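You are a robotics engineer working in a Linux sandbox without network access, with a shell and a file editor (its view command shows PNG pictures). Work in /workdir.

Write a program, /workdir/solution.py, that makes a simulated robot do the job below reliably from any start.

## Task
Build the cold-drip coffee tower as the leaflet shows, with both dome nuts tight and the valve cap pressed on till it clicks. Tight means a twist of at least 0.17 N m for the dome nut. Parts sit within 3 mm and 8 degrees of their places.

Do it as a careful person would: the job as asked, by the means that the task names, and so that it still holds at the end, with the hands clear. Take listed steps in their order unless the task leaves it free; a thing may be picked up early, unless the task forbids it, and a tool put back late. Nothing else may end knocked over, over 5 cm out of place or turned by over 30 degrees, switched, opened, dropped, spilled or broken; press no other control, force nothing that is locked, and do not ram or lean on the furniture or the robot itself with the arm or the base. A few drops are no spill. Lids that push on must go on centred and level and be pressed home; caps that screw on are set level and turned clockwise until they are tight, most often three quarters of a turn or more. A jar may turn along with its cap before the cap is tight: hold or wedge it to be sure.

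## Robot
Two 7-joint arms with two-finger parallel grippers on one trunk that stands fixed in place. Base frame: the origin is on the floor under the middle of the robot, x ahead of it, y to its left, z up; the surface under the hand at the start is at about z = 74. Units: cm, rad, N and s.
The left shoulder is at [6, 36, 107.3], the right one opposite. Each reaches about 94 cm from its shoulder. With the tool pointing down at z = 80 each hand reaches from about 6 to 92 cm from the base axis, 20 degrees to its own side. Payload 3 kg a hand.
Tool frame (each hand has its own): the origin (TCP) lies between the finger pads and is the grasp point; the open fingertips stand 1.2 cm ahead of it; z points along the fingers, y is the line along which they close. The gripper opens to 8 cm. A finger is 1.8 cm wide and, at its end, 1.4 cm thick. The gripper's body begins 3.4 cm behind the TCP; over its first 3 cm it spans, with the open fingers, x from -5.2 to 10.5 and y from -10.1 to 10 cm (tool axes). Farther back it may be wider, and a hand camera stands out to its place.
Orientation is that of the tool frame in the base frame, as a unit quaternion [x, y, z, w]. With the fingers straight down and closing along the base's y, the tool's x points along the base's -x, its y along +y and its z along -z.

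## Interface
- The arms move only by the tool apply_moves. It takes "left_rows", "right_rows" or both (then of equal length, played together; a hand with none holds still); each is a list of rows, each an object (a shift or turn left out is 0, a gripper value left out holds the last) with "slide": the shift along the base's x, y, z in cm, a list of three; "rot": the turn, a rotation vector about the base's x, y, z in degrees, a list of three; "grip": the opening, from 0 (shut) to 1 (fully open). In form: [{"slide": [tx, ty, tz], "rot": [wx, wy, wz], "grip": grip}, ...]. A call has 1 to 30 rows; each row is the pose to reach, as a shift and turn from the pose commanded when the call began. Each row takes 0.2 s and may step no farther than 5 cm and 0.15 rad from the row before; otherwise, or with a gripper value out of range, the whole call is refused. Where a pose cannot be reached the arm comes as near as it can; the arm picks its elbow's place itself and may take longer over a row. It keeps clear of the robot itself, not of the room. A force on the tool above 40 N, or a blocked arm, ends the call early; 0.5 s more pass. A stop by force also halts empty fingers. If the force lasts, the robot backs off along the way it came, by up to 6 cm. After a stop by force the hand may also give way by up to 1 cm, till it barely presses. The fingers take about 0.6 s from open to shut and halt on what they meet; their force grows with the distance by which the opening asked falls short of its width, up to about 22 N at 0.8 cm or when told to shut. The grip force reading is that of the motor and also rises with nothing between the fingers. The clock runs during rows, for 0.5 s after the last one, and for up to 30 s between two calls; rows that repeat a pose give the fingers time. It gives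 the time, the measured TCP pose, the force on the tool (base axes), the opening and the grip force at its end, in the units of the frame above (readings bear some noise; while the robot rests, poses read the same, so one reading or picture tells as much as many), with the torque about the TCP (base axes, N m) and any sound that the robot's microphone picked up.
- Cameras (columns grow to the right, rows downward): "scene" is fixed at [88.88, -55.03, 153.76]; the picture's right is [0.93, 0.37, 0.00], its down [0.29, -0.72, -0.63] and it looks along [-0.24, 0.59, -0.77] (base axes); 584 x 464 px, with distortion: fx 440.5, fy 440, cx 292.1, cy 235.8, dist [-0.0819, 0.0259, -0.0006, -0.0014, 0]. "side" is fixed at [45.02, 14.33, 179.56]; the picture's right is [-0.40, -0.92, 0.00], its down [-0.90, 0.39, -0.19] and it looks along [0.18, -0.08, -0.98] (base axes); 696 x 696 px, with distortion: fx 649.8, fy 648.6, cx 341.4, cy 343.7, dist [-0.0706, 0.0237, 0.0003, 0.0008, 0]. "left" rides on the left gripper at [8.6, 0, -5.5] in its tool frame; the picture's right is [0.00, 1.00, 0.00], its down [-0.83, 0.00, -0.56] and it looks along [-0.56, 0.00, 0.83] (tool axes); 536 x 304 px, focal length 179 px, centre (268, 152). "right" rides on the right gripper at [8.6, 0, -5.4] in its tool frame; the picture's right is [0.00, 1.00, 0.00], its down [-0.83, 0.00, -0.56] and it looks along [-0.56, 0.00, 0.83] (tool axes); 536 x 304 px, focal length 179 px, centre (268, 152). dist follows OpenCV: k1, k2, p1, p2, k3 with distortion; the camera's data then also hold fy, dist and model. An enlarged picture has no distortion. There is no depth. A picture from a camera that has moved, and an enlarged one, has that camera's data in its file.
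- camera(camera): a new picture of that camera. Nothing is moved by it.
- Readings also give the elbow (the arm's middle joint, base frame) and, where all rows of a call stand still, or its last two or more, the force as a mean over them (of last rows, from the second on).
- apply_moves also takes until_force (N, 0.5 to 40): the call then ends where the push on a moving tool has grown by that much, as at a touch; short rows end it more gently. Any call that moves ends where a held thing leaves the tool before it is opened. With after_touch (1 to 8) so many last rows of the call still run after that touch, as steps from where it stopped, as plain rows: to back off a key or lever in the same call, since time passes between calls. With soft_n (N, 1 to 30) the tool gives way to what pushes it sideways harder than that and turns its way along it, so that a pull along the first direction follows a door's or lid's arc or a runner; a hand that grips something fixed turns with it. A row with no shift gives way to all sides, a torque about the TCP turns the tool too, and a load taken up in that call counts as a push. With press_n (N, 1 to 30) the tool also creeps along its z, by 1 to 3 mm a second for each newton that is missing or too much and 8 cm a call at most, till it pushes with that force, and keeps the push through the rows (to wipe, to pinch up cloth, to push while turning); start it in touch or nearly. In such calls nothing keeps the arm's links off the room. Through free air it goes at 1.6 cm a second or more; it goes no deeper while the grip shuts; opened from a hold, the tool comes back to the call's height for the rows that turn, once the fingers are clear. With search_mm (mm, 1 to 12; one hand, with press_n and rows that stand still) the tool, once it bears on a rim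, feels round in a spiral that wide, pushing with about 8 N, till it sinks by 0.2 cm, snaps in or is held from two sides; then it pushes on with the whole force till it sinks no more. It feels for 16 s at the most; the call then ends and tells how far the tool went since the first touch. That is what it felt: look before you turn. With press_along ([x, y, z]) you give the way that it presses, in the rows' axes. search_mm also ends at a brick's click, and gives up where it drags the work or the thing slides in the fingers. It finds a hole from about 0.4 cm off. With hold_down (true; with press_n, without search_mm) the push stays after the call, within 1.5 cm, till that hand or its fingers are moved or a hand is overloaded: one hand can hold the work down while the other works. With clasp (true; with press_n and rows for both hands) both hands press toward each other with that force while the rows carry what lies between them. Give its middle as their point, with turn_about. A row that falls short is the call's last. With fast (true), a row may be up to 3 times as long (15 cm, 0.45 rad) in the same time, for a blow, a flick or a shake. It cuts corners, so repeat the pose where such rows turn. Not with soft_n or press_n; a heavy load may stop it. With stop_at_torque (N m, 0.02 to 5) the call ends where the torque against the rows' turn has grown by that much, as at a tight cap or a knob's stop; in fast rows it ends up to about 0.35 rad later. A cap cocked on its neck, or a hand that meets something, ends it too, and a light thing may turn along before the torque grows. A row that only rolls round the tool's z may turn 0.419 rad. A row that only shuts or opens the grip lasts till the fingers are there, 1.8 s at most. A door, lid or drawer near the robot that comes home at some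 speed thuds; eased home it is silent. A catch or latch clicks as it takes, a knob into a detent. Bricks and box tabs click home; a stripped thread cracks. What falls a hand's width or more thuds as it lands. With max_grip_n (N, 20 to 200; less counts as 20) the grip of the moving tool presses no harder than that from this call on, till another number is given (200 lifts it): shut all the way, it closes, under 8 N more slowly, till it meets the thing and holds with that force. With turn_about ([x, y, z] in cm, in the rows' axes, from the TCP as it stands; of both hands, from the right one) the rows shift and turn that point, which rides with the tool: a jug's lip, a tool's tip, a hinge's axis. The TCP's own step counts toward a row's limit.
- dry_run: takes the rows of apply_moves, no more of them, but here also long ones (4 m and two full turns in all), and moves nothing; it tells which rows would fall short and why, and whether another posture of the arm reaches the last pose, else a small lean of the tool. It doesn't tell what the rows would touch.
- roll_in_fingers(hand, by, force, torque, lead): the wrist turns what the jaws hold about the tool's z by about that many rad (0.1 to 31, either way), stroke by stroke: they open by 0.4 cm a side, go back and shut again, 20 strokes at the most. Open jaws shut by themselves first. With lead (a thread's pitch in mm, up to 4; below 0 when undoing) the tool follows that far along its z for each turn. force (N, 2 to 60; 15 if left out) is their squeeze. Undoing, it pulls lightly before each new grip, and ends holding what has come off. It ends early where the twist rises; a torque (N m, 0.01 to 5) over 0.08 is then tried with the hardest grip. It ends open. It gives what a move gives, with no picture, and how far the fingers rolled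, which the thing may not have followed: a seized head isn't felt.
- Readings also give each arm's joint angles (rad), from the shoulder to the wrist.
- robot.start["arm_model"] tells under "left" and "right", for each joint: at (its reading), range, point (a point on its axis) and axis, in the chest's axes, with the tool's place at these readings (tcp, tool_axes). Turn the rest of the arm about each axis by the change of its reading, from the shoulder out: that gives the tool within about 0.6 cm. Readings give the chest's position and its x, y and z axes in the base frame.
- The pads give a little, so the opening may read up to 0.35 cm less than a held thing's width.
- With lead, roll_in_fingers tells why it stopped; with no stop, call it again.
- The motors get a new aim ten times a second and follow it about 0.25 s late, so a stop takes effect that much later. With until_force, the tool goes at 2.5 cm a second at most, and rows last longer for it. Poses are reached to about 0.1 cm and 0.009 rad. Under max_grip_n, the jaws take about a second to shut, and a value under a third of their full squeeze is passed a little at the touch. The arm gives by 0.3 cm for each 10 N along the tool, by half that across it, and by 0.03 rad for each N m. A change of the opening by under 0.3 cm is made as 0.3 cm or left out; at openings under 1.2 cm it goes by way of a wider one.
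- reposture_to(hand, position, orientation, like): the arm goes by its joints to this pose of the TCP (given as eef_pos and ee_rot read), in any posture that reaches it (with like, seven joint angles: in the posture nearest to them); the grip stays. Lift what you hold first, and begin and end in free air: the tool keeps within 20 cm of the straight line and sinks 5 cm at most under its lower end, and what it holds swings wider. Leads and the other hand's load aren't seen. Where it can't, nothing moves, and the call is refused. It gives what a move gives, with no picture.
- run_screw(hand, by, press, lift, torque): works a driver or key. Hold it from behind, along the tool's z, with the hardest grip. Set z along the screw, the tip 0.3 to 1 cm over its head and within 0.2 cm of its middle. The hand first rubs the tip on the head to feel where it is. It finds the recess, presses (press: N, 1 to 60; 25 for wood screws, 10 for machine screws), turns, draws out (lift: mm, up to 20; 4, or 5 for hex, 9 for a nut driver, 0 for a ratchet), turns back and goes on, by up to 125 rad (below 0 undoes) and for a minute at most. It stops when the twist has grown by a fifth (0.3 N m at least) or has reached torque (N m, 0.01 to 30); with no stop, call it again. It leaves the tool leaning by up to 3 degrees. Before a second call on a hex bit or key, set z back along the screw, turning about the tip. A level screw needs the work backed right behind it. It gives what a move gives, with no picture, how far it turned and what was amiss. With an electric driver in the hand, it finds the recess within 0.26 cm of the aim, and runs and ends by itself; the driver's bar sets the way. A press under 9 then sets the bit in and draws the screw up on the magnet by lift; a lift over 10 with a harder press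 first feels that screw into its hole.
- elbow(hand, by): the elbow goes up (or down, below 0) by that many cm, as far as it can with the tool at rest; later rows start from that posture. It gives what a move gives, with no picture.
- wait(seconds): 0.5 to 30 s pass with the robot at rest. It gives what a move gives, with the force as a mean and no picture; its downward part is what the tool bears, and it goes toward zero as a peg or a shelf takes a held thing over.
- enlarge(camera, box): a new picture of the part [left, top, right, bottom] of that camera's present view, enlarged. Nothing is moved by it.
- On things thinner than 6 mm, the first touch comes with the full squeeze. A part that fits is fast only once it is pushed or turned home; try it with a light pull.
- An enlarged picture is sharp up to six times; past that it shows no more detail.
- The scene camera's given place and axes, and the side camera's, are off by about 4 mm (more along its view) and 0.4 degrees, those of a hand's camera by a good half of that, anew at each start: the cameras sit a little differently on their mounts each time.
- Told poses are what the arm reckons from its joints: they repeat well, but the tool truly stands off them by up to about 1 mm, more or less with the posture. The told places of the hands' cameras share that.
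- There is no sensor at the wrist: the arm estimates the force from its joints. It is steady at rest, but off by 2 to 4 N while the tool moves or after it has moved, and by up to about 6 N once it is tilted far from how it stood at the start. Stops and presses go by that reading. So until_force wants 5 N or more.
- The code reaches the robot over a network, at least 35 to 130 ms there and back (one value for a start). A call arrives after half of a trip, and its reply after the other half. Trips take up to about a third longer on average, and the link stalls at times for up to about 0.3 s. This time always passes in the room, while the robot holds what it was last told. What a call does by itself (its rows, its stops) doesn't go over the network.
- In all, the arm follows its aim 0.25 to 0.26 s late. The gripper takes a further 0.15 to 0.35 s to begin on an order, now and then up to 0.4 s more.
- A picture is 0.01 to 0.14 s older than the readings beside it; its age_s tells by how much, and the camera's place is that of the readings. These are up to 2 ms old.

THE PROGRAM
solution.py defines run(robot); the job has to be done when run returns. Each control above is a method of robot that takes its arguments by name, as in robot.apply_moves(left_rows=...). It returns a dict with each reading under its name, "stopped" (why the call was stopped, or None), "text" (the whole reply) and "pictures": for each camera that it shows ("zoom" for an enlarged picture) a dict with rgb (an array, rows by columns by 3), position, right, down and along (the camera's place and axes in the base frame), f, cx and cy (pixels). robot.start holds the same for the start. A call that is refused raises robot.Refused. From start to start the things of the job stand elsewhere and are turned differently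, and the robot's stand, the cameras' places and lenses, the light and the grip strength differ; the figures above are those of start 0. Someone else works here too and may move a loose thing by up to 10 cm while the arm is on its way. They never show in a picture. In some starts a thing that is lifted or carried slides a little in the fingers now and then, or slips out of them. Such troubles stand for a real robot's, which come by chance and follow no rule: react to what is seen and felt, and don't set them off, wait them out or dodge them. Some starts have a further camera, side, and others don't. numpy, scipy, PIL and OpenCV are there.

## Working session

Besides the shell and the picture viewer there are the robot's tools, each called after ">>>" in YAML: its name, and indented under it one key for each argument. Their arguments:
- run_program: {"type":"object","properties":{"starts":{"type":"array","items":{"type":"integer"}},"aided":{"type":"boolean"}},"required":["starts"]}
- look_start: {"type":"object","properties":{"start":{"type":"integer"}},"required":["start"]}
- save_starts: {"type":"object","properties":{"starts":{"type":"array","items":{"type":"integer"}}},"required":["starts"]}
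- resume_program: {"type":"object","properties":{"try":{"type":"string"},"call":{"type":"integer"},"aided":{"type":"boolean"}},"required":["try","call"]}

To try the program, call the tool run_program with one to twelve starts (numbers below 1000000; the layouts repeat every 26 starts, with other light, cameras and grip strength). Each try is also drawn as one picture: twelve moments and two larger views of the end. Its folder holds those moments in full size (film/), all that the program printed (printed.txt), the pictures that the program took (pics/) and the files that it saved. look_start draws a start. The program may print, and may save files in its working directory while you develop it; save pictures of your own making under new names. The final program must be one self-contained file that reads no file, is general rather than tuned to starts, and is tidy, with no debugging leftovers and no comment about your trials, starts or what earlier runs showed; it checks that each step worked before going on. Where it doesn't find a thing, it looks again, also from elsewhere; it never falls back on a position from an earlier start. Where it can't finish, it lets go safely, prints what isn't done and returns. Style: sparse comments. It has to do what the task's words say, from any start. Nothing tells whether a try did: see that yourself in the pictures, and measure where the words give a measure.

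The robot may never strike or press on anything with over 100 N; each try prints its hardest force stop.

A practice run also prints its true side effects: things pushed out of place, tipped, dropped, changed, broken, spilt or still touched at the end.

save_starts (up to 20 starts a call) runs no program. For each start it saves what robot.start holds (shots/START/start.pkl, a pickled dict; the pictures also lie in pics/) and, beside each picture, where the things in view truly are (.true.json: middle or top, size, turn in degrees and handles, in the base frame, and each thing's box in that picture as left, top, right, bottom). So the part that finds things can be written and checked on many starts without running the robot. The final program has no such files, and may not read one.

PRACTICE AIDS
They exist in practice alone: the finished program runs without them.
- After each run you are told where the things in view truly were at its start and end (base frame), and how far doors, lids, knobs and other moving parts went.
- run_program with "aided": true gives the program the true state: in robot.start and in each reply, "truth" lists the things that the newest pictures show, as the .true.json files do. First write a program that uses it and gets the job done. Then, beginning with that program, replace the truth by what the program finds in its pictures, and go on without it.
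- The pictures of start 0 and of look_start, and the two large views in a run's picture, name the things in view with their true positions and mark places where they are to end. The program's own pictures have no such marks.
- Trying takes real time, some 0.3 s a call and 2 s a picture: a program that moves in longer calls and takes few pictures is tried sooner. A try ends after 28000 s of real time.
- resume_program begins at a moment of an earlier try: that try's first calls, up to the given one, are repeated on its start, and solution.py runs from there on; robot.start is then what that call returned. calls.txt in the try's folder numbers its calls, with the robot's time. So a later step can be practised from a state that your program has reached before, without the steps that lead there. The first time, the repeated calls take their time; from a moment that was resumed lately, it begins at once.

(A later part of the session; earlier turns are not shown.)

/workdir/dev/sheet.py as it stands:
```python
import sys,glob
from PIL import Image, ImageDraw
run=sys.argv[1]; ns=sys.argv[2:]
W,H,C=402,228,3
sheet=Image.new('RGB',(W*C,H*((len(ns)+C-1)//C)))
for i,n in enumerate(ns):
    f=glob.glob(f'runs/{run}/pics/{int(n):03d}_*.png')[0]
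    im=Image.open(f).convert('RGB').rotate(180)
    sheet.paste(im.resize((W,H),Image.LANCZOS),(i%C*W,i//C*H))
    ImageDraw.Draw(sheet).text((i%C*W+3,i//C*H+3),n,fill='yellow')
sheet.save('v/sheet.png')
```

```bash
cd /workdir && cat dev/p7_rig.py; sed -n 60,205p dev/p6_plan.py
```

```text
# ---------------------------------------------------------------- the robot

class Rig:
    """The robot's readings, moves and pictures."""

    def __init__(self, robot):
        self.robot, self.now, self.sounds = robot, dict(robot.start), ''
        self.arms = {hand: Arm(robot.start, hand) for hand in HANDS}
        self.mounts = {hand: np.eye(4) for hand in HANDS}
        self.lenses = {hand: View(self.call('camera', camera=hand)['pictures'][hand]) for hand in HANDS}
        self.cameras = {hand: inverse(self.tool(hand)) @ self.lenses[hand].told for hand in HANDS}

    def call(self, name, **arguments):
        try:
            reply = getattr(self.robot, name)(**arguments)
        except self.robot.Refused as refusal:
            raise Trouble(f'{name} was refused: {refusal}')
        self.now.update(reply)
        self.sounds += str(reply.get('heard', ''))
        return reply

    def tool(self, hand):
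        return pose(self.now[hand + '_eef_pos'], Rotation.from_quat(self.now[hand + '_ee_rot']).as_matrix())

    def joints(self, hand):
        return np.array(self.now[hand + '_joint angles'])

    def width(self, hand):
        return self.now[hand + '_gripper_width']

    def gripping(self, hand):
        return self.now[hand + '_finger_force'] > 5

    def parked(self, hand):
        return np.linalg.norm(difference(self.tool(hand), self.arms[hand].home)[0]) < 0.5

    def has_dropped(self, hand):
        return f'({hand} hand): the held thing left' in str(self.now.get('stopped'))

    def play(self, paths, opening=None, **options):
        """Leads each hand along its poses. Tells whether a touch or twist that was asked for ended it."""
        grip = {} if opening is None else {'grip': min(opening / 8, 1.0)}
        for first in range(0, max(map(len, paths.values())), 30):
            rows = {hand + '_rows': [
                {'slide': shift.tolist(), 'rot': np.degrees(turn).tolist(), **grip}
                for shift, turn in zip(*difference(self.tool(hand), path[first:first + 30]))]
                for hand, path in paths.items()}
            stopped = self.call('apply_moves', **rows, **options)['stopped']
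            if stopped and options and 'asked' in stopped:
                return True
            if stopped:
                raise Trouble(stopped)
        return False

    def move(self, hand, T, opening=None, step=4.5):
        self.play({hand: densely(self.tool(hand), [T], step, eased=True)}, opening)
        if np.linalg.norm(difference(self.tool(hand), T)[0]) > 1.5:
            raise Trouble(f'the {hand} hand fell short')

    def move_both(self, goals):
        count = max(len(densely(self.tool(hand), [T], 4.5, eased=True)) for hand, T in goals.items())
        share = np.arange(1, count + 1) / count
        self.play({hand: between(self.tool(hand), T, share ** 2 * (3 - 2 * share)) for hand, T in goals.items()})

    def settle(self, hand, T):
        for _ in range(3):
            shift, turn = difference(self.tool(hand), T)
            if np.linalg.norm(shift) > 0.05 or np.linalg.norm(turn) > 0.005:
                self.move(hand, T, step=1.5)

    def feel(self, hand, T, force, step=0.3):
        """Goes slowly toward the pose. Tells whether something was met on the way."""
        return self.play({hand: densely(self.tool(hand), [T], step)}, until_force=force)

    def feel_round(self, hand):
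        """Searches, pressing down, for the hole beside which the held part has landed."""
        self.call('apply_moves', **{hand + '_rows': [{}, {}]}, press_n=8, press_along=[0, 0, -1], search_mm=4)

    def jaws(self, hand, opening):
        self.call('apply_moves', **{hand + '_rows': [{'grip': min(opening / 8, 1.0)}]})
        return self.width(hand)

    def reposture(self, hand):
        arm = self.arms[hand]
        self.call('reposture_to', hand=hand, position=arm.home[:3, 3].tolist(), like=arm.home_joints.tolist(),
                  orientation=Rotation.from_matrix(arm.home[:3, :3]).as_quat().tolist())

    def enlarge(self, hand, box):
        return self.call('enlarge', camera=hand, box=[float(edge) for edge in box])['pictures']['zoom']

    def view(self, hand, picture):
        return View(picture, self.mounts[hand], [hand_body(self.tool(h), self.width(h), h != hand) for h in HANDS])

    def lens(self, hand):
        self.lenses[hand].T = self.tool(hand) @ self.cameras[hand]
        return self.lenses[hand]

    def sees(self, hand, points):
        return self.lens(hand).shows(self.lens(hand).project(points)).mean() > 0.6

    def look(self, hand, points):
        """An enlarged view that takes in the points, as far as the camera does."""
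        lens = self.lens(hand)
        uv, margin = lens.project(points), 1.2 * min(lens.scale(points.mean(0)), 20)
        box = np.r_[np.clip(uv.min(0) - margin, 0, lens.size - 40), np.clip(uv.max(0) + margin, 40, lens.size)]
        return self.view(hand, self.enlarge(hand, box))

    def uncover(self, hand, points):
        """Opens or closes the fingers of a resting hand where they hide the points from its camera."""
        def hidden(opening):
            return hand_body(self.tool(hand), opening, False).hides(self.lens(hand).eye, points, 0.15).mean()

        best = min((8.0, 1.3), key=hidden)
        if self.parked(hand) and not self.gripping(hand) and hidden(best) < hidden(self.width(hand)) - 0.15:
            self.jaws(hand, best)

    def watch(self, hand, points):
        """Views of the points from the working hand and, less sure of its own place, from the other one."""
        views, idle = [self.look(hand, points)], other(hand)
        if self.sees(idle, points):
            self.uncover(idle, points)
            views.append(self.look(idle, points))
            views[1].slack = motions_at(views[1].eye, shifts=[0.15 * X, 0.15 * Y, 0.03 * Z])
        return views

    def panorama(self, hand):
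        wide = self.call('camera', camera=hand)['pictures'][hand]
        tiles = [self.enlarge(hand, (u, v, u + 178, v + 101)) for u in (90, 268) for v in (0, 101)]
        return self.view(hand, mosaic(wide, tiles))


@cache
def holds_of(kind):
    """Tool poses in a part's frame, by way of holding it and by turn round it; and each way's cost and tier."""
    body, palm = Body(kind, np.eye(4)), np.array([ball for ball in hand_balls(GRIPS[kind].width) if ball[2] < -4])
    turns = pose(R=spin(Z, np.arange(0, 360, 15 if kind in ROUND else 180 if kind == 'shelf' else 90)))
    ways = [(turns @ T, cost, tier) for T, cost, tier in [*good_holds(kind), *makeshift_holds(kind)]
            if np.min(body.distance(carry(T, palm[:, :3])) - palm[:, 3]) > 0.3]
    return tuple(map(np.array, zip(*ways)))


class Site:
    """A part where it lies or is to go, with what each hold on it costs there."""

    def __init__(self, arms, part, scene, rise=LIFT, back=BACK_OFF):
        self.arms, self.part, self.scene, self.room = arms, part, scene, (rise, back)
        self.rated = {hand: np.full((2,) + holds_of(part.kind)[0].shape[:2], np.nan) for hand in HANDS}

    def rate(self, hand, ways, scene):
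        holds, grip = holds_of(self.part.kind)[0][ways], GRIPS[self.part.kind]
        cost, q = self.arms[hand].rate((self.part.T @ holds).reshape(-1, 4, 4), scene, grip.opening, *self.room)
        return np.reshape([cost, q[:, 6]], (2,) + holds.shape[:2])

    def ratings(self, hand, ways):
        """The costs, and the wrist's roll, for these ways of holding and all turns."""
        idle, new = self.arms[other(hand)], ways[np.isnan(self.rated[hand][0, ways, 0])]
        for some in np.array_split(new, len(new) // 100 + 1) if len(new) else ():
            scene = Scene(self.scene.bodies, idle.all_balls(idle.home_joints, 8.0), self.scene.clutter)
            self.rated[hand][:, some] = self.rate(hand, some, scene)
        return self.rated[hand][:, ways]


def side_holds(arm, post, scene):
    """The best ways to take a post from the side: cost, the tool's pose on the post, and joints."""
    holds = np.array([pose(height * Z, spin(Z, turn) @ spin(Y, pitch) @ DOWN) for height, turn, pitch
                      in product((3.5, 5), range(0, 360, 90), (90, -90, 75, -75, 60, -60))])
    costs, q = arm.rate(post.T @ holds, scene, 3.2, 0.5, BACK_OFF, sight=False)
    costs = (costs - 5) / 3 + np.maximum(np.abs(q - arm.home_joints)[:, :6].max(1) - 1.2, 0)
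    return [(costs[k], holds[k], q[k]) for k in np.argsort(costs)[:6] if np.isfinite(costs[k])]


class NutSite(Site):
    """A nut's seat, where one hand turns in strokes while the other steadies a post: if it can, the nut's own."""

    def __init__(self, posts, *site):
        super().__init__(*site)
        self.posts, self.steady = posts, {}

    def rate(self, hand, ways, scene):
        helper, best = self.arms[other(hand)], np.full_like(self.rated[hand][:, ways], np.inf)
        for post, extra in zip(self.posts, (1, 5)):
            for effort, hold, q in side_holds(helper, post, self.scene) if best[0].min() > extra + 1 else ():
                cost, roll = super().rate(hand, ways, Scene(scene.bodies, helper.all_balls(q, 3.2)))
                linked = np.isfinite(cost) & np.isfinite(np.roll(cost, 1, 1)) & (np.abs(roll - np.roll(roll, 1, 1)) < 1)
                back, forth = (np.cumprod([np.roll(linked, way * n + min(way, 0), 1) for n in range(24)], 0).sum(0)
                               for way in (1, -1))
                cost += extra + effort + 14 / np.maximum(back + forth, 1) - np.minimum(back, forth).clip(0, 2) / 2
                cost[back + forth < 3] = np.inf
                for k in np.flatnonzero(cost.min(1) < best[0].min(1)):
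                    best[:, k], self.steady[hand, ways[k]] = (cost[k], roll[k]), (post, hold)
        return np.array([best[0], np.nan_to_num(best[1], posinf=0)])


class MidAir(Site):
    """A part that one hand holds out for the other to take."""

    def __init__(self, arms, part, scene, giver, hold):
        super().__init__(arms, part, scene, 0.0)
        self.giver, self.hold = giver, hold
        self.balls = arms[giver].all_balls(arms[giver].posture((part.T @ hold)[None])[0], GRIPS[part.kind].width)

    def rate(self, hand, ways, scene):
        cost, roll = super().rate(hand, ways, Scene(scene.bodies, self.balls))
        return np.array([cost / 3 + (np.inf if hand == self.giver else 0), roll])


def meeting(arms, part, scene, giver, hold):
    """Where a hand best holds out a part, with its top toward the other hand."""
    poses = np.array([pose(place, spin(X, 90 * arms[giver].side) @ spin(Z, roll))
                      for place in product((52, 62), (0, 14, -14), (90, 100, 112, 124)) for roll in range(0, 360, 45)])
    costs, q = arms[giver].rate(poses @ hold, scene, GRIPS[part.kind].width, 0.0, BACK_OFF, 2.0, sight=False)
    costs += poses[:, 2, 3] / 30 + np.abs(q - arms[giver].home_joints).max(1) / 2
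    usual = np.flatnonzero(holds_of(part.kind)[2] == 0)
    sites = (MidAir(arms, part.at(poses[k]), scene, giver, hold) for k in np.argsort(costs) if np.isfinite(costs[k]))
    return next((site for site in sites if site.ratings(other(giver), usual)[0].min() < 3.5), None)


@dataclass
class Transfer:
    """A way to carry a part: the tool's pose on the part, and the part's pose at the end."""
    cost: float
    hand: str
    number: int
    hold: np.ndarray
    end: np.ndarray


def transfers(source, goal, enough=(6, 9, 0)):
    """The ways to bring a part from one site to another, best first. Holds are tried tier by tier,
    till the cost is low enough."""
    (holds, own, tiers), found = holds_of(source.part.kind), []
    for tier, good in enumerate(enough):
        for hand in HANDS:
            ways = np.flatnonzero(tiers == tier)
            ways = ways[np.isfinite(source.ratings(hand, ways)[0]).any(1)]
            (pick, roll), (place, last_roll) = source.ratings(hand, ways), goal.ratings(hand, ways)
            roll = np.abs(roll[:, :, None] - last_roll[:, None])
            if goal.part.height > 8 or goal.part.kind in ('lid', 'cap'):
                # With the jaws closing toward the resting hand, the two cameras look from different sides.
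                place += 1.5 * (1 - np.abs((goal.part.T @ holds[ways])[..., 1, 1]))
            cost = own[ways, None, None] + pick[:, :, None] + place[:, None] + roll / 6 + (roll > 2.7)
            for k in np.argsort(cost.min((1, 2)))[:4]:
                i, j = np.unravel_index(cost[k].argmin(), cost[k].shape)
                first, last = holds[ways[k], [i, j]]
                found.append(Transfer(cost[k, i, j], hand, ways[k], first, goal.part.T @ last @ inverse(first)))
        found = sorted((way for way in found if np.isfinite(way.cost)), key=lambda way: way.cost)
        if price(found) < good:
            break
    return found


def pickups(source):
    """The few best ways for each hand just to lift a part, best first."""
    (holds, own, _), found = holds_of(source.part.kind), []
    for hand in HANDS:
        cost = source.ratings(hand, np.arange(len(holds)))[0] + own[:, None]
        found += [Transfer(cost[k].min(), hand, k, holds[k, cost[k].argmin()], source.part.T)
                  for k in np.argsort(cost.min(1))[:3]]
    return sorted((way for way in found if np.isfinite(way.cost)), key=lambda way: way.cost)


def price(ways):
    return ways[0].cost if ways else np.inf


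def vantages(arm, point, distance, scene, count):
    """Tool poses from which the camera looks at a point from different sides."""
    R = np.array([spin(Z, yaw) @ spin(Y, pitch) @ DOWN for pitch in (0, 15, -15, -30) for yaw in range(0, 360, 15)])
    T = pose(point - R @ (CAMERA_AT + distance * CAMERA_AXIS), R)
    cost, q = arm.rate(T, scene, 8.0, 0.0, 0.0, least=2.0)
    rolls = q[cost < 4, 6]
    if not len(rolls):
        return []
    wanted = np.linspace(*np.quantile(rolls, (0.1, 0.9)), count)
    return [T[np.argmin(cost + 3 * np.abs(q[:, 6] - roll))] for roll in wanted]
```

```bash
cd /workdir && python3 - <<'E'
def show(run,t0,t1):
    L=[l.split() for l in open(f'runs/{run}/calls.txt') if l.split()[0].isdigit()]
    T=[float(l[1]) for l in L]
    d=[f'{b-a:.1f}' for a,b in zip(T,T[1:]) if t0<b<t1]
    print(run,t0,t1,len(d),' '.join(d)); print()
for a,b in ((798,1001),(1081,1416),(1481,1539),(1601,1891),(1944,2158),(2214,2286)): show('040_start268',a,b)
E
python3 dev/sheet.py 040_start268 1018 1020 1031 1032 1113 1114 1130 1338 1339 1349 1350 1521 1522 1534 1591 1592
```

```text
040_start268 798 1001 68 1.1 0.7 0.9 1.7 5.9 1.2 5.4 1.2 7.0 1.2 5.5 1.2 1.3 1.0 1.2 1.2 5.4 1.2 5.4 1.2 6.0 1.2 5.5 1.2 7.8 1.2 5.4 1.2 1.6 1.2 1.4 1.2 5.4 1.2 5.4 1.3 6.6 2.0 5.4 1.2 5.4 1.2 5.5 1.4 5.5 1.0 5.4 1.4 3.8 1.0 2.4 1.0 5.4 1.2 5.4 1.3 5.4 1.0 5.4 1.4 5.4 1.2 5.4 1.3 6.2 1.2 4.8 1.3

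040_start268 1081 1416 178 0.8 0.8 1.9 3.3 1.4 2.7 1.0 3.9 1.2 2.7 1.0 3.3 1.6 2.6 1.2 3.3 1.5 2.6 1.2 2.2 1.2 1.0 1.3 3.2 1.6 2.6 1.0 1.3 1.2 0.8 1.0 3.6 1.6 2.7 1.2 2.4 1.2 1.9 1.2 3.2 1.7 2.6 1.2 1.2 1.2 0.8 1.2 2.0 1.2 1.2 1.2 4.1 1.2 2.6 1.0 3.2 1.6 2.6 1.2 1.3 1.4 0.9 1.3 4.4 1.0 2.6 1.1 3.2 1.6 2.7 1.2 3.7 1.2 2.6 1.2 1.5 1.2 0.8 1.2 3.2 1.6 2.7 1.2 1.2 1.2 0.8 1.2 1.1 1.2 0.8 1.2 1.5 1.3 0.8 1.0 4.4 1.6 2.6 1.3 3.6 1.6 2.6 1.2 3.4 1.2 2.0 1.3 3.2 1.6 2.8 1.4 3.2 1.7 2.6 1.2 3.2 2.0 2.8 1.2 3.2 1.0 1.8 1.2 3.2 1.6 2.6 1.4 1.9 1.2 1.0 1.2 3.2 1.7 2.6 1.2 3.6 1.2 2.6 1.3 3.8 1.2 2.6 1.2 4.0 1.2 2.6 1.4 1.5 1.2 0.8 1.2 4.0 1.2 2.7 1.2 3.3 1.4 2.6 1.2 1.7 1.2 0.8 1.2 2.1 1.0 1.2 1.2 3.3 2.1 2.8 1.2 1.6 1.8 4.1 1.5 1.8 3.2 1.1

040_start268 1481 1539 43 0.8 0.8 2.6 0.9 0.8 1.2 1.9 1.2 1.0 1.2 3.2 1.4 2.7 1.2 1.7 1.2 1.0 1.2 3.2 1.2 2.6 1.2 1.5 2.0 4.1 1.2 2.0 3.3 1.2 4.2 0.1 0.1 0.1 0.1 0.1 0.2 0.1 0.2 0.1 0.1 3.0 0.1 0.1

040_start268 1601 1891 165 1.1 0.8 0.8 2.7 0.7 0.9 0.8 1.2 3.2 1.7 2.6 1.2 2.9 1.2 2.0 1.2 2.6 1.0 1.8 1.2 3.3 1.4 2.6 1.2 4.0 1.7 2.6 1.2 0.9 1.2 0.8 1.3 3.2 1.6 2.7 1.2 2.4 1.1 1.2 1.0 1.6 1.2 0.8 1.2 3.6 1.6 2.7 1.2 3.6 1.6 2.6 1.2 3.2 1.5 2.6 1.2 3.2 1.6 2.6 1.2 4.4 1.7 2.6 1.2 2.0 1.2 1.3 1.2 2.5 1.2 1.2 1.0 3.2 1.6 2.6 1.3 4.0 1.4 2.6 1.2 1.1 1.2 0.8 1.3 3.2 1.6 2.6 1.4 3.2 1.7 2.6 1.2 1.5 1.2 0.8 1.2 1.2 1.0 0.8 1.2 1.4 1.1 0.8 1.2 4.0 1.4 2.6 1.4 2.4 1.2 1.4 1.2 3.2 1.7 2.6 1.0 3.2 1.4 2.6 1.3 3.2 1.6 2.6 1.2 3.8 1.8 2.6 1.4 1.0 1.2 1.0 1.2 4.4 1.6 3.0 1.2 2.4 1.2 1.8 1.2 3.0 1.0 2.0 2.7 2.6 2.4 2.4 1.3 1.8 1.9 1.8 1.8 1.8 1.2 4.3 0.2 0.1 0.2 0.1 0.1 0.1 0.2 0.1 0.1 0.1

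040_start268 1944 2158 131 0.8 0.8 2.6 0.8 0.8 0.8 1.2 1.6 1.2 0.8 1.0 1.1 1.0 0.8 1.2 1.5 1.0 0.8 1.2 3.2 1.6 2.8 1.3 3.2 1.6 2.7 1.2 3.4 1.9 2.6 1.2 1.9 1.0 0.8 1.2 3.2 1.4 2.6 1.2 2.4 1.2 1.5 1.2 3.2 1.4 2.6 1.3 2.3 1.2 1.6 1.3 3.2 1.4 2.6 1.6 1.9 1.2 0.9 1.2 3.6 1.6 2.6 1.2 1.9 1.2 0.8 1.2 3.3 1.6 2.6 1.2 3.6 1.9 2.6 1.4 1.2 1.0 0.9 1.2 2.9 1.2 1.4 1.5 3.2 1.5 2.8 1.2 3.3 1.2 2.4 1.2 3.3 1.7 2.6 1.2 1.2 1.1 0.8 1.2 1.3 1.2 0.8 1.2 3.3 1.2 2.6 1.2 4.0 1.6 1.8 4.1 1.0 2.0 2.1 1.8 1.8 1.8 1.2 4.2 0.2 0.1 0.1 0.1 0.1 0.2 0.1 0.1 0.1 0.1 3.1 0.1

040_start268 2214 2286 57 0.9 2.7 0.9 0.8 1.2 1.1 1.2 2.2 1.2 0.9 1.2 1.0 1.2 0.9 1.2 0.8 1.2 0.9 1.2 1.0 1.2 0.9 1.1 0.8 1.2 0.9 1.2 0.9 1.3 0.8 1.1 0.8 1.2 0.9 1.2 0.9 1.2 1.0 1.2 0.8 1.2 0.9 1.0 0.8 1.2 0.9 1.2 0.8 1.2 3.2 1.2 1.4 1.2 1.9 3.0 0.2 0.1
```

View /workdir/v/sheet.png

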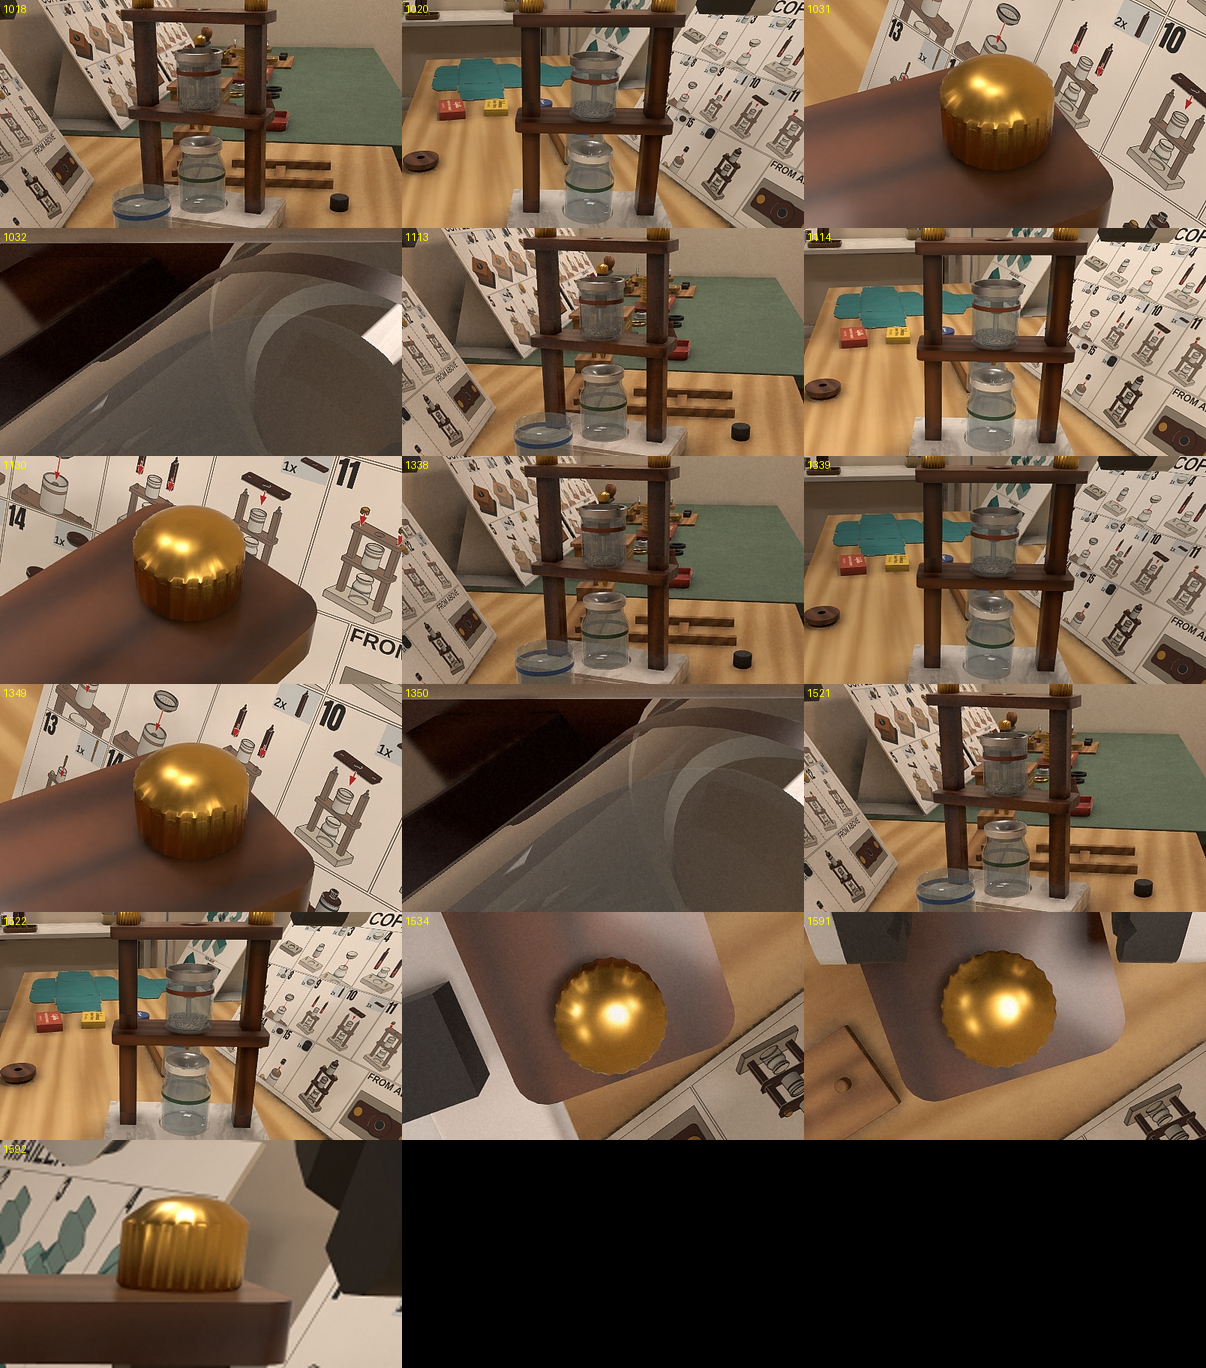

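```bash
cd /workdir && cat > dev/nutend.py <<'E'
"""last strokes of each tightening (call durations), and the pictures that follow"""
import re,glob,sys
from PIL import Image, ImageDraw
run=sys.argv[1]; rows=[]
for s in sys.argv[2:]:
    d=f'/workdir/runs/{run}_start{s}'
    L=[l.split() for l in open(d+'/calls.txt') if l.split()[0].isdigit()]
    fs=sorted(glob.glob(d+'/pics/*.png'),key=lambda f:int(re.findall(r'/(\d+)_',f)[-1]))
    P=[l[0] for l in L if l[3] in('camera','enlarge')]; pic=dict(zip(P,fs[len(fs)-len(P):]))
    T=[float(l[1]) for l in L]; i=0; out=[]; pics=[]
    while i<len(L):
        j=i
        while j<len(L) and L[j][3]=='apply_moves': j+=1
        if j-i>45:
            dur=[T[k]-T[k-1] for k in range(i,j)]
            out.append(f'{T[i]:.0f}s n{j-i}: '+' '.join('%.1f'%x for x in dur[-21:]))
            if j<len(L) and L[j][3]=='enlarge': pics+=[pic[L[k][0]] for k in(j,j+1) if L[k][0] in pic]
        i=j+1
    print(s,'\n    '.join(out)); rows.append((s,pics))
W,H=300,170
sheet=Image.new('RGB',(W*4,H*len(rows)))
for r,(s,pics) in enumerate(rows):
    for c,f in enumerate(pics[-4:]): sheet.paste(Image.open(f).convert('RGB').rotate(180).resize((W,H),Image.LANCZOS),(c*W,r*H))
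    ImageDraw.Draw(sheet).text((3,r*H+3),s,fill='yellow')
sheet.save('/workdir/v/nuts.png')
E
python3 dev/nutend.py 040 260 261 262 263 264 265 266 267 268
```

```text
260 668s n289: 1.4 1.2 0.7 1.2 2.7 1.1 1.4 1.1 3.2 1.4 2.5 1.2 3.1 1.6 1.4 1.1 1.9 2.5 2.4 2.3 2.4
    1229s n85: 1.1 0.8 1.3 0.9 1.2 0.7 1.2 1.0 1.1 0.8 1.1 1.0 1.2 0.7 1.2 3.1 1.2 1.3 1.0 2.0 3.6
261 629s n122: 1.1 0.8 1.1 1.0 0.9 0.8 1.5 0.9 1.1 0.8 1.1 0.9 1.2 0.7 1.2 3.1 1.2 1.3 1.2 1.9 6.6
    942s n96: 0.8 1.2 0.9 1.2 0.7 1.2 1.0 1.2 0.9 1.2 1.1 1.1 1.0 1.1 3.2 1.2 1.3 1.2 1.7 1.6 6.5
262 738s n99: 1.0 1.4 1.3 0.8 1.2 0.8 1.2 0.9 1.2 0.9 1.2 0.9 1.2 0.8 1.2 3.2 1.2 1.6 1.2 1.8 3.8
    1034s n122: 1.2 1.4 1.4 0.9 1.0 0.8 1.2 0.9 1.0 0.8 1.2 0.9 1.2 0.8 1.2 3.2 1.2 1.4 1.2 2.2 3.9
263 855s n89: 1.0 1.4 1.2 0.9 1.2 0.9 1.2 1.0 1.2 0.8 1.2 1.0 1.2 0.8 1.3 3.2 1.0 1.4 1.0 2.0 3.3
    1152s n106: 1.3 1.2 1.2 1.2 1.2 0.8 1.2 0.9 1.0 0.9 1.2 1.9 1.2 1.4 1.2 3.2 1.2 1.5 1.0 1.8 2.9
264 897s n107: 0.8 1.2 0.9 1.2 0.8 1.2 0.9 1.0 0.8 1.1 1.0 1.2 0.7 1.2 3.2 1.0 1.4 1.1 2.0 1.6 2.9
    1194s n98: 1.1 1.2 1.0 1.4 1.2 1.1 1.2 2.0 1.2 1.7 1.2 1.5 1.1 1.2 1.0 3.2 1.1 1.4 1.2 1.8 2.8
265 766s n117: 1.7 1.0 1.1 1.2 1.4 1.2 1.1 1.2 1.5 0.9 1.4 1.1 3.2 1.1 1.4 1.1 1.9 2.7 2.6 2.3 2.4
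    1070s n106: 1.1 1.4 1.1 2.0 1.0 1.3 1.2 1.9 1.0 1.3 1.3 0.8 1.0 0.7 1.2 3.1 1.4 1.3 1.0 1.9 3.0
266 812s n111: 0.8 1.1 1.0 1.1 0.8 1.2 1.1 1.2 1.0 1.2 1.7 1.2 1.3 1.2 3.2 1.1 1.4 1.2 2.0 2.2 6.0
    1122s n86: 1.2 0.9 1.2 1.7 1.1 1.2 1.0 1.8 1.1 1.2 1.2 1.4 1.1 1.2 1.2 3.3 1.1 1.4 1.2 1.8 3.2
267 723s n102: 1.1 0.8 1.2 1.0 1.0 0.8 1.1 1.1 1.2 1.0 1.2 1.0 1.2 1.0 1.2 3.2 1.2 1.3 1.2 2.0 3.4
    1016s n91: 0.7 1.2 1.2 1.2 0.9 1.2 1.3 1.0 1.0 1.2 0.8 1.2 0.8 1.0 3.2 1.1 1.4 1.2 2.0 1.5 6.7
268 798s n90: 1.2 0.8 1.2 0.9 1.2 0.8 1.2 0.9 1.0 0.8 1.2 1.0 1.2 0.8 1.3 3.2 2.0 1.4 1.0 1.8 4.1
    1081s n178: 1.4 2.6 1.2 1.7 1.2 0.8 1.2 2.1 1.0 1.2 1.2 3.3 2.1 2.8 1.2 1.6 1.8 4.1 1.5 1.8 3.2
    1601s n155: 3.0 1.2 2.4 1.2 1.8 1.2 3.0 1.0 2.0 2.7 2.6 2.4 2.4 1.3 1.8 1.9 1.8 1.8 1.8 1.2 4.3
    1944s n120: 1.2 1.3 1.2 0.8 1.2 3.3 1.2 2.6 1.2 4.0 1.6 1.8 4.1 1.0 2.0 2.1 1.8 1.8 1.8 1.2 4.2
    2214s n56: 1.2 0.9 1.2 1.0 1.2 0.8 1.2 0.9 1.0 0.8 1.2 0.9 1.2 0.8 1.2 3.2 1.2 1.4 1.2 1.9 3.0
```

View /workdir/v/nuts.png

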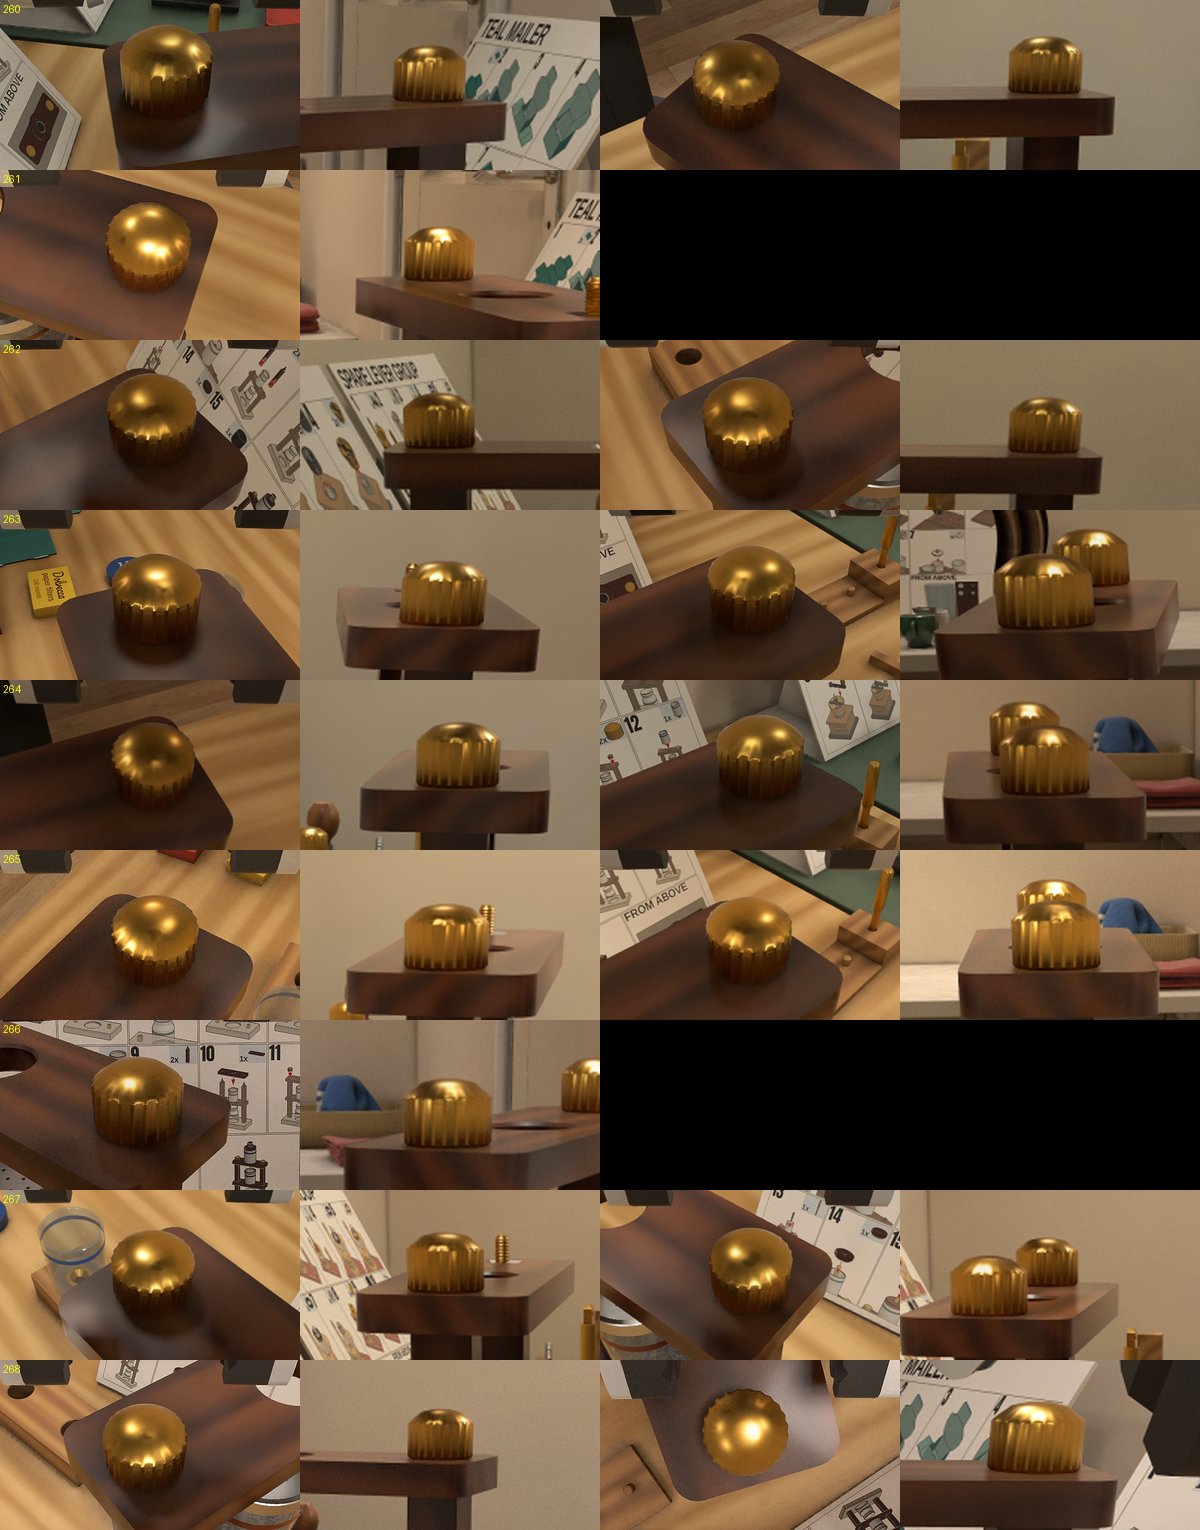

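```bash
cd /workdir && cat dev/hooks.py | head -120; python3 dev/nuts3.py 33
```

```text
# ======================= development hooks
import pickle as _pk, time as _tm, sys as _sys, traceback as _tb
np.set_printoptions(precision=2, suppress=True, linewidth=200)
_L = dict(calls=0, rig=None, fits=[], truth={}, t0=_tm.time(), quiet=0, states=[])
_NAMES={'tower base':'base','coffee flask':'flask','flask funnel':'funnel','tower shelf':'shelf','brew glass':'glass','filter disc':'filter','drip sieve':'sieve','dome nut':'nut','water tank':'tank','valve needle':'needle','tank lid':'lid','valve cap':'cap'}
class _Stop(BaseException): pass
def _log(*a):
    r = _L['rig']; print('[%d %.0fs]' % (_L['calls'], r.now.get('clock', 0) if r else 0), *a)
def _wrap(owner, name):
    def deco(f):
        old = globals()[name] if owner is None else getattr(owner, name)
        new = lambda *a, **k: f(old, *a, **k)
        globals().__setitem__(name, new) if owner is None else setattr(owner, name, new)
    return deco
def _err(body, view=None):
    T = [t for t in (getattr(view, 'truth', None) or []) if _NAMES.get(t['name'], t['name']) == body.kind]
    if not T: return ''
    t = min(T, key=lambda t: np.linalg.norm(body.centre - t['centre']))
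    if np.linalg.norm(body.centre - t['centre']) > 6: return ''
    return 'ERR %s tilt %.1f/%d' % (body.centre - t['centre'], angle(body.T[:3, 2], Z), t['tilt']) + ('' if body.kind in ROUND else ' yaw %.1f' % ((yaw_of(body.T) - t['yaw'] + 45) % 90 - 45))
@_wrap(Rig, 'call')
def _(old, self, name, **k):
    _L['rig'] = self; _L['calls'] += 1
    r = old(self, name, **k)
    if 'pictures' in r and r['pictures']:
        for p in r['pictures'].values(): p['no'] = _L['calls']; p['truth'] = r.get('truth')
    extra = [l[:160] for l in r.get('text', '').split('\n') if not l.startswith(('left_', 'right_', 'chest', 'clock', 'left joints', 'right joints', 'stops so far', 'hardest press'))]
    if name in ('apply_moves', 'reposture_to') and extra and not (len(extra) == 1 and 'asked' in extra[0]): _log('  ', name, extra)
    if name in ('apply_moves', 'reposture_to') and 'b' in _L:
        for h in HANDS:
            if h + '_rows' in k or k.get('hand') == h:
                c, rad = self.arms[h].balls(self.joints(h)[None]); G = [(float(Scene([b]).clearance(c, rad)[0]), b.kind) for b in _L['b'].bodies()]
                if G and min(G)[0] < -0.2: _log('    ARM', h, min(G), Scene([]).clearance(c, rad))
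    return r
@_wrap(Rig, 'view')
def _(old, self, hand, picture):
    v = old(self, hand, picture); v.no, v.truth, v.mount, v.hand = picture.get('no'), picture.get('truth'), self.mounts[hand], hand
    return v
@_wrap(None, 'hand_body')
def _(old, *a):
    b = old(*a); b.args = a; return b
@_wrap(None, 'fit')
def _(old, body, views, others, motions, reach=.25):
    bodies = [body]; before = [body.T.copy()]; s = old(body, views, others, motions, reach)
    if 0 < len(views) <= 2 and not _L['quiet'] and all(v.no for v in views):
        v = views[0]; _L['last'] = s
        _L['fits'].append(dict(no=v.no, views=[(v.no, v.mount, [b.args for b in v.screens], v.hand) for v in views], kind=bodies[0].kind, before=before[0], after=bodies[0].T.copy(), share=s, others=[(b.kind, b.T) for b in others], motions=motions, reach=reach, by=_sys._getframe(2).f_code.co_name, truth=v.truth))
        by = _L['fits'][-1]['by']
        if by == 'track_base': _said(by, body, before[0], views, s)
    return s
def _said(by, b, T, views, s):
    _log('    %s %s v%d share %.2f moved %s turn %s' % (by, b.kind, len(views), s, b.centre - b.at(T).centre, np.degrees(difference(T, b.T)[1])), _err(b, views[0]))
@_wrap(None, 'best_fit')
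def _(old, body, guesses, views, others, motions, reach, *h):
    T, n = body.T.copy(), len(_L['fits']); s = old(body, guesses, views, others, motions, reach, *h); by = _sys._getframe(2).f_code.co_name
    F = _L['fits'][n:]; _L['shares'] = [int(100 * f['share']) for f in F]
    _L['fits'][n:] = [dict(f, by=by) for f in F if np.allclose(f['after'], body.T)][:1]
    if by != 'track_held': _said(by, body, T, views, s)
    else: _L.setdefault('held', []).append((_L['shares'][:1], int(100 * s), len(guesses)))
    return s
@_wrap(None, 'refit')
def _(old, body, views, others, rough=1.):
    c = body.centre; m = old(body, views, others, rough)
    if len(views) <= 2 and not _L['quiet']: _log('    refit %s v%d merit %.2f share %.2f moved %s' % (body.kind, len(views), m, _L.get('last', 0), body.centre - c), _err(body, views[0]))
    elif _sys._getframe(2).f_code.co_name == 'recheck': _log('    recheck %s merit %.2f moved %s' % (body.kind, m, body.centre - c))
    return m
@_wrap(Survey, 'search')
def _(old, self, kind, *a, **k):
    _L['quiet'] += 1; F = old(self, kind, *a, **k); _L['quiet'] -= 1
    _log('    search', kind, 'fallen' * (len(a) > 1), [(round(float(b.worth), 2), b.centre.round(1).tolist(), int(angle(b.T[:3, 2], Z))) for b in F[:2]]); return F
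@_wrap(None, 'calibrate')
def _(old, base, views, others):
    m, q = old(base, views, others); _log('calibrated n', len(views), 'q %.2f' % q, m[:3, 3], np.degrees(rotvec(m[:3, :3])), base.centre); return m, q
@_wrap(World, 'track_held')
def _(old, self, hand, views):
    part, h0 = self.held[hand]; _L['held'] = []
    try: old(self, hand, views)
    finally:
        h = self.held[hand][1]; R = self.rig.tool(hand)[:3, :3]; a, b = inverse(h0), inverse(h); p = inverse(h0) @ pose(h0[:3, 3])
        _log('    held %s shares %s slid(tool) %s swung %s w %.2f' % (part.kind, _L['held'], carry(b, h0[:3, 3]), np.degrees(difference(a, b)[1]), self.rig.width(hand)), 'v%d' % len(views), _err(part, views[0]))
@_wrap(Rig, 'feel')
def _(old, self, hand, T, force, step=.3):
    s = old(self, hand, T, force, step); _log('    feel %g met %s left %s F %s' % (force, s, self.tool(hand)[:3, 3] - T[:3, 3], self.now[hand + '_wrist_force'])); return s
@_wrap(Builder, 'seat_of')
def _(old, self, step, end):
    T = old(self, step, end)
    if _INJECT and _sys._getframe(2).f_code.co_name == 'aim':
        _L[step] = _L.get(step, 0) + 1
        if _L[step] == 2: T = shifted(T, spin(Z, 77 * step) @ X * _INJECT)
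    return T
@_wrap(Rig, 'feel_round')
def _(old, self, hand):
    T = self.tool(hand); old(self, hand); _log('    round moved', difference(T, self.tool(hand))[0], 'F', self.now[hand + '_wrist_force'])
@_wrap(Builder, 'pick')
def _(old, self, part, way):
    _log('  pick', part.kind, part.centre, 'tilt %d' % angle(part.T[:3, 2], Z), way.hand, 'cost %.1f lean %d/%d hold %s' % (way.cost, angle((part.T @ way.hold)[:3, 2], -Z), angle((way.end @ way.hold)[:3, 2], -Z), way.hold[:3, 3]), 'to', way.end[:3, 3]); return old(self, part, way)
@_wrap(Builder, 'prospects')
def _(old, self):
    r = old(self); _log('awkward', [(p.kind, round(float(c), 1)) for p, g, c in r if c > 6]); return r
def _dump(self):
    body = lambda b: (b.kind, b.T)
    _L['states'].append(dict(call=_L['calls'], tower=list(map(body, self.tower)), loose=list(map(body, self.loose)), fixtures=list(map(body, self.fixtures)), missing=[b.kind for b in self.missing], area=self.area.tolist(), mounts=dict(self.rig.mounts), clutter=self.clutter, start={k: _L['start'][k] for k in ('arm_model', 'chest position', 'chest axes')}))
@_wrap(Builder, 'do_step')
def _(old, self, step):
    _log('STEP', step, STEPS[step][0], 'real %.0f' % (_tm.time() - _L['t0'])); _dump(self)
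    if step >= _STOP_AT: raise _Stop('stop')
    return old(self, step)
@_wrap(Builder, 'free_turn')
def _(old, *a):
    r = old(*a); _log('    free turn', a[-1], r, 'grip', a[0].rig.now[a[1] + '_finger_force']); return r
@_wrap(Rig, 'play')
def _(old, self, paths, opening=None, **o):
    T0 = self.tool(next(iter(paths))); r = old(self, paths, opening, **o)
    if _sys._getframe(2).f_code.co_name == 'sweep' and opening is None:
        h = next(iter(paths)); n = self.now
        _log('    stroke', r, '%d of %d' % (np.degrees(np.linalg.norm(difference(T0, self.tool(h))[1])), np.degrees(np.linalg.norm(difference(T0, paths[h][-1])[1]))), 'z %.2f w %.2f' % (n[h + '_eef_pos'][2], self.width(h)), 'F', n[h + '_wrist_force'], 'Tz', n[h + '_torque'][2], 'helper F', n[other(h) + '_wrist_force'], 'Tz', n[other(h) + '_torque'][2])
    return r
@_wrap(Trouble, '__init__')
31 nuts; strokes 460 false 153 [ 0  5  6 11 10 11 25 21 64] longest runs [(0, 6), (1, 16), (2, 4), (3, 3), (4, 2)]
first certain [5.31 6.01 6.04 6.1  6.18 6.4  6.45] 26
034105 8.1 T19 F131 F132 T18 T17 T17 
034111 6.3 F162 F161 F161 T12 T14 T15 
034113 5.7 T136 F137 F137 T19 T23 T25 
037132 8.7 F162 F162 T57 T117 T27 F161 
037140 6.8 T20 T47 T21 T17 T17 T17 
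```

```bash
cd /workdir && python3 - <<'E'
import glob,re
for d in sorted(glob.glob('runs/03[89]_start*'))+sorted(glob.glob('runs/040_start*')):
    L=[l.split() for l in open(d+'/calls.txt') if l.split()[0].isdigit()]
    T=[float(l[1]) for l in L]; i=0; o=[]
    while i<len(L):
        j=i
        while j<len(L) and L[j][3]=='apply_moves': j+=1
        if j-i>45:
            dur=[T[k]-T[k-1] for k in range(i,j)]
            # final slow sweep lasts ~3.1-3.3 s; look at 16 calls before
            ks=[k for k in range(len(dur)-12,len(dur)-4) if 3.0<dur[k]<3.4]
            k=ks[-1] if ks else len(dur)-6
            o.append(f'n{j-i} max{max(dur[k-16:k]):.1f}')
        i=j+1
    print(d[5:],o)
E
python3 - <<'E'
L=[l.split() for l in open('/workdir/runs/040_start260/calls.txt') if l.split()[0].isdigit()]
T=[float(l[1]) for l in L]
d=[f'{b-a:.1f}' for a,b in zip(T,T[1:]) if 660<b<1196]
print(' '.join(d))
E
```

```text
038_start159 ['n126 max1.2', 'n109 max1.4']
038_start160 ['n126 max1.8', 'n124 max5.8']
038_start161 ['n87 max1.2', 'n98 max1.3']
038_start20 ['n101 max1.8', 'n102 max1.4']
038_start21 ['n107 max1.3', 'n94 max1.5']
038_start22 ['n146 max1.4', 'n114 max1.3']
038_start23 ['n125 max1.3', 'n98 max1.6']
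038_start24 ['n97 max1.3', 'n91 max1.5']
038_start25 ['n114 max1.4', 'n119 max1.7']
039_start214 ['n121 max3.6']
039_start216 ['n98 max1.4', 'n230 max3.2']
039_start217 ['n95 max1.2', 'n114 max1.7']
039_start218 []
039_start221 ['n122 max1.4', 'n90 max2.2']
039_start222 ['n94 max2.1', 'n150 max1.6']
039_start224 ['n87 max3.4', 'n82 max1.5']
039_start225 ['n95 max1.2', 'n128 max1.2']
039_start227 ['n95 max1.6', 'n87 max1.9']
040_start260 ['n289 max3.2', 'n85 max1.3']
040_start261 ['n122 max1.5', 'n96 max1.2']
040_start262 ['n99 max1.5', 'n122 max1.5']
040_start263 ['n89 max2.1', 'n106 max1.9']
040_start264 ['n107 max1.2', 'n98 max2.0']
040_start265 ['n117 max1.7', 'n106 max2.0']
040_start266 ['n111 max1.7', 'n86 max1.8']
040_start267 ['n102 max1.2', 'n91 max1.3']
040_start268 ['n90 max1.3', 'n178 max4.0', 'n155 max3.0', 'n120 max4.1', 'n56 max1.2']
1.1 0.8 0.8 0.7 3.6 0.0 1.1 0.7 0.8 2.5 0.8 0.7 0.8 1.1 2.6 1.4 2.5 1.2 3.6 1.5 2.6 1.1 1.4 1.1 0.8 1.1 4.4 1.6 2.6 1.2 5.2 1.2 2.5 1.2 3.4 1.2 1.7 1.2 3.3 1.1 2.0 1.2 3.1 1.6 2.5 1.2 3.7 1.4 2.6 1.1 4.0 1.0 2.6 0.9 1.4 1.2 0.8 1.1 4.1 1.2 2.6 1.1 3.2 1.5 2.6 1.1 3.2 1.4 2.5 1.2 1.1 1.2 0.7 1.2 3.1 1.6 2.6 1.1 4.0 1.6 2.5 1.2 1.0 1.2 0.7 1.2 2.4 1.2 1.4 1.1 3.2 1.5 2.6 1.1 1.2 1.2 0.7 1.2 3.1 1.6 2.6 1.2 3.1 1.6 2.6 1.1 3.2 1.6 2.5 1.0 3.2 1.4 2.7 1.3 1.8 1.2 0.9 1.2 1.9 0.9 1.2 1.1 3.7 1.5 2.6 1.1 1.4 1.2 0.8 1.1 3.2 1.5 2.6 1.3 1.2 1.2 0.7 1.2 3.5 1.8 2.5 1.2 1.5 1.0 0.7 1.2 3.5 1.6 2.6 1.1 1.9 1.2 0.7 1.2 3.1 1.6 2.6 0.9 3.6 1.5 2.6 1.1 3.2 1.6 2.6 1.1 1.8 1.1 1.0 0.9 2.6 1.1 1.8 1.3 3.6 1.0 2.6 1.2 3.1 1.6 2.6 1.1 1.8 1.0 0.7 1.2 3.5 1.4 2.6 1.1 3.6 1.6 2.5 1.1 4.0 1.4 2.5 1.2 3.5 1.6 2.7 1.1 3.6 1.5 2.6 1.1 1.2 1.0 0.7 1.2 2.2 1.0 1.3 1.2 2.0 1.0 1.1 1.6 3.1 1.2 2.5 1.2 3.7 1.2 2.5 1.2 3.5 1.2 2.5 1.2 3.3 1.4 2.7 1.3 2.2 1.1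 1.4 1.2 3.1 1.6 2.5 1.2 3.5 1.6 2.5 1.2 1.6 1.5 0.9 1.1 3.5 1.6 2.6 1.3 3.6 1.6 2.5 1.2 3.1 1.4 2.5 1.2 1.5 1.2 0.7 1.4 3.6 1.8 2.6 1.1 0.9 1.2 0.8 1.1 1.4 1.2 0.7 1.2 2.7 1.1 1.4 1.1 3.2 1.4 2.5 1.2 3.1 1.6 1.4 1.1 1.9 2.5 2.4 2.3 2.4 0.1 0.0 3.7 1.0
```

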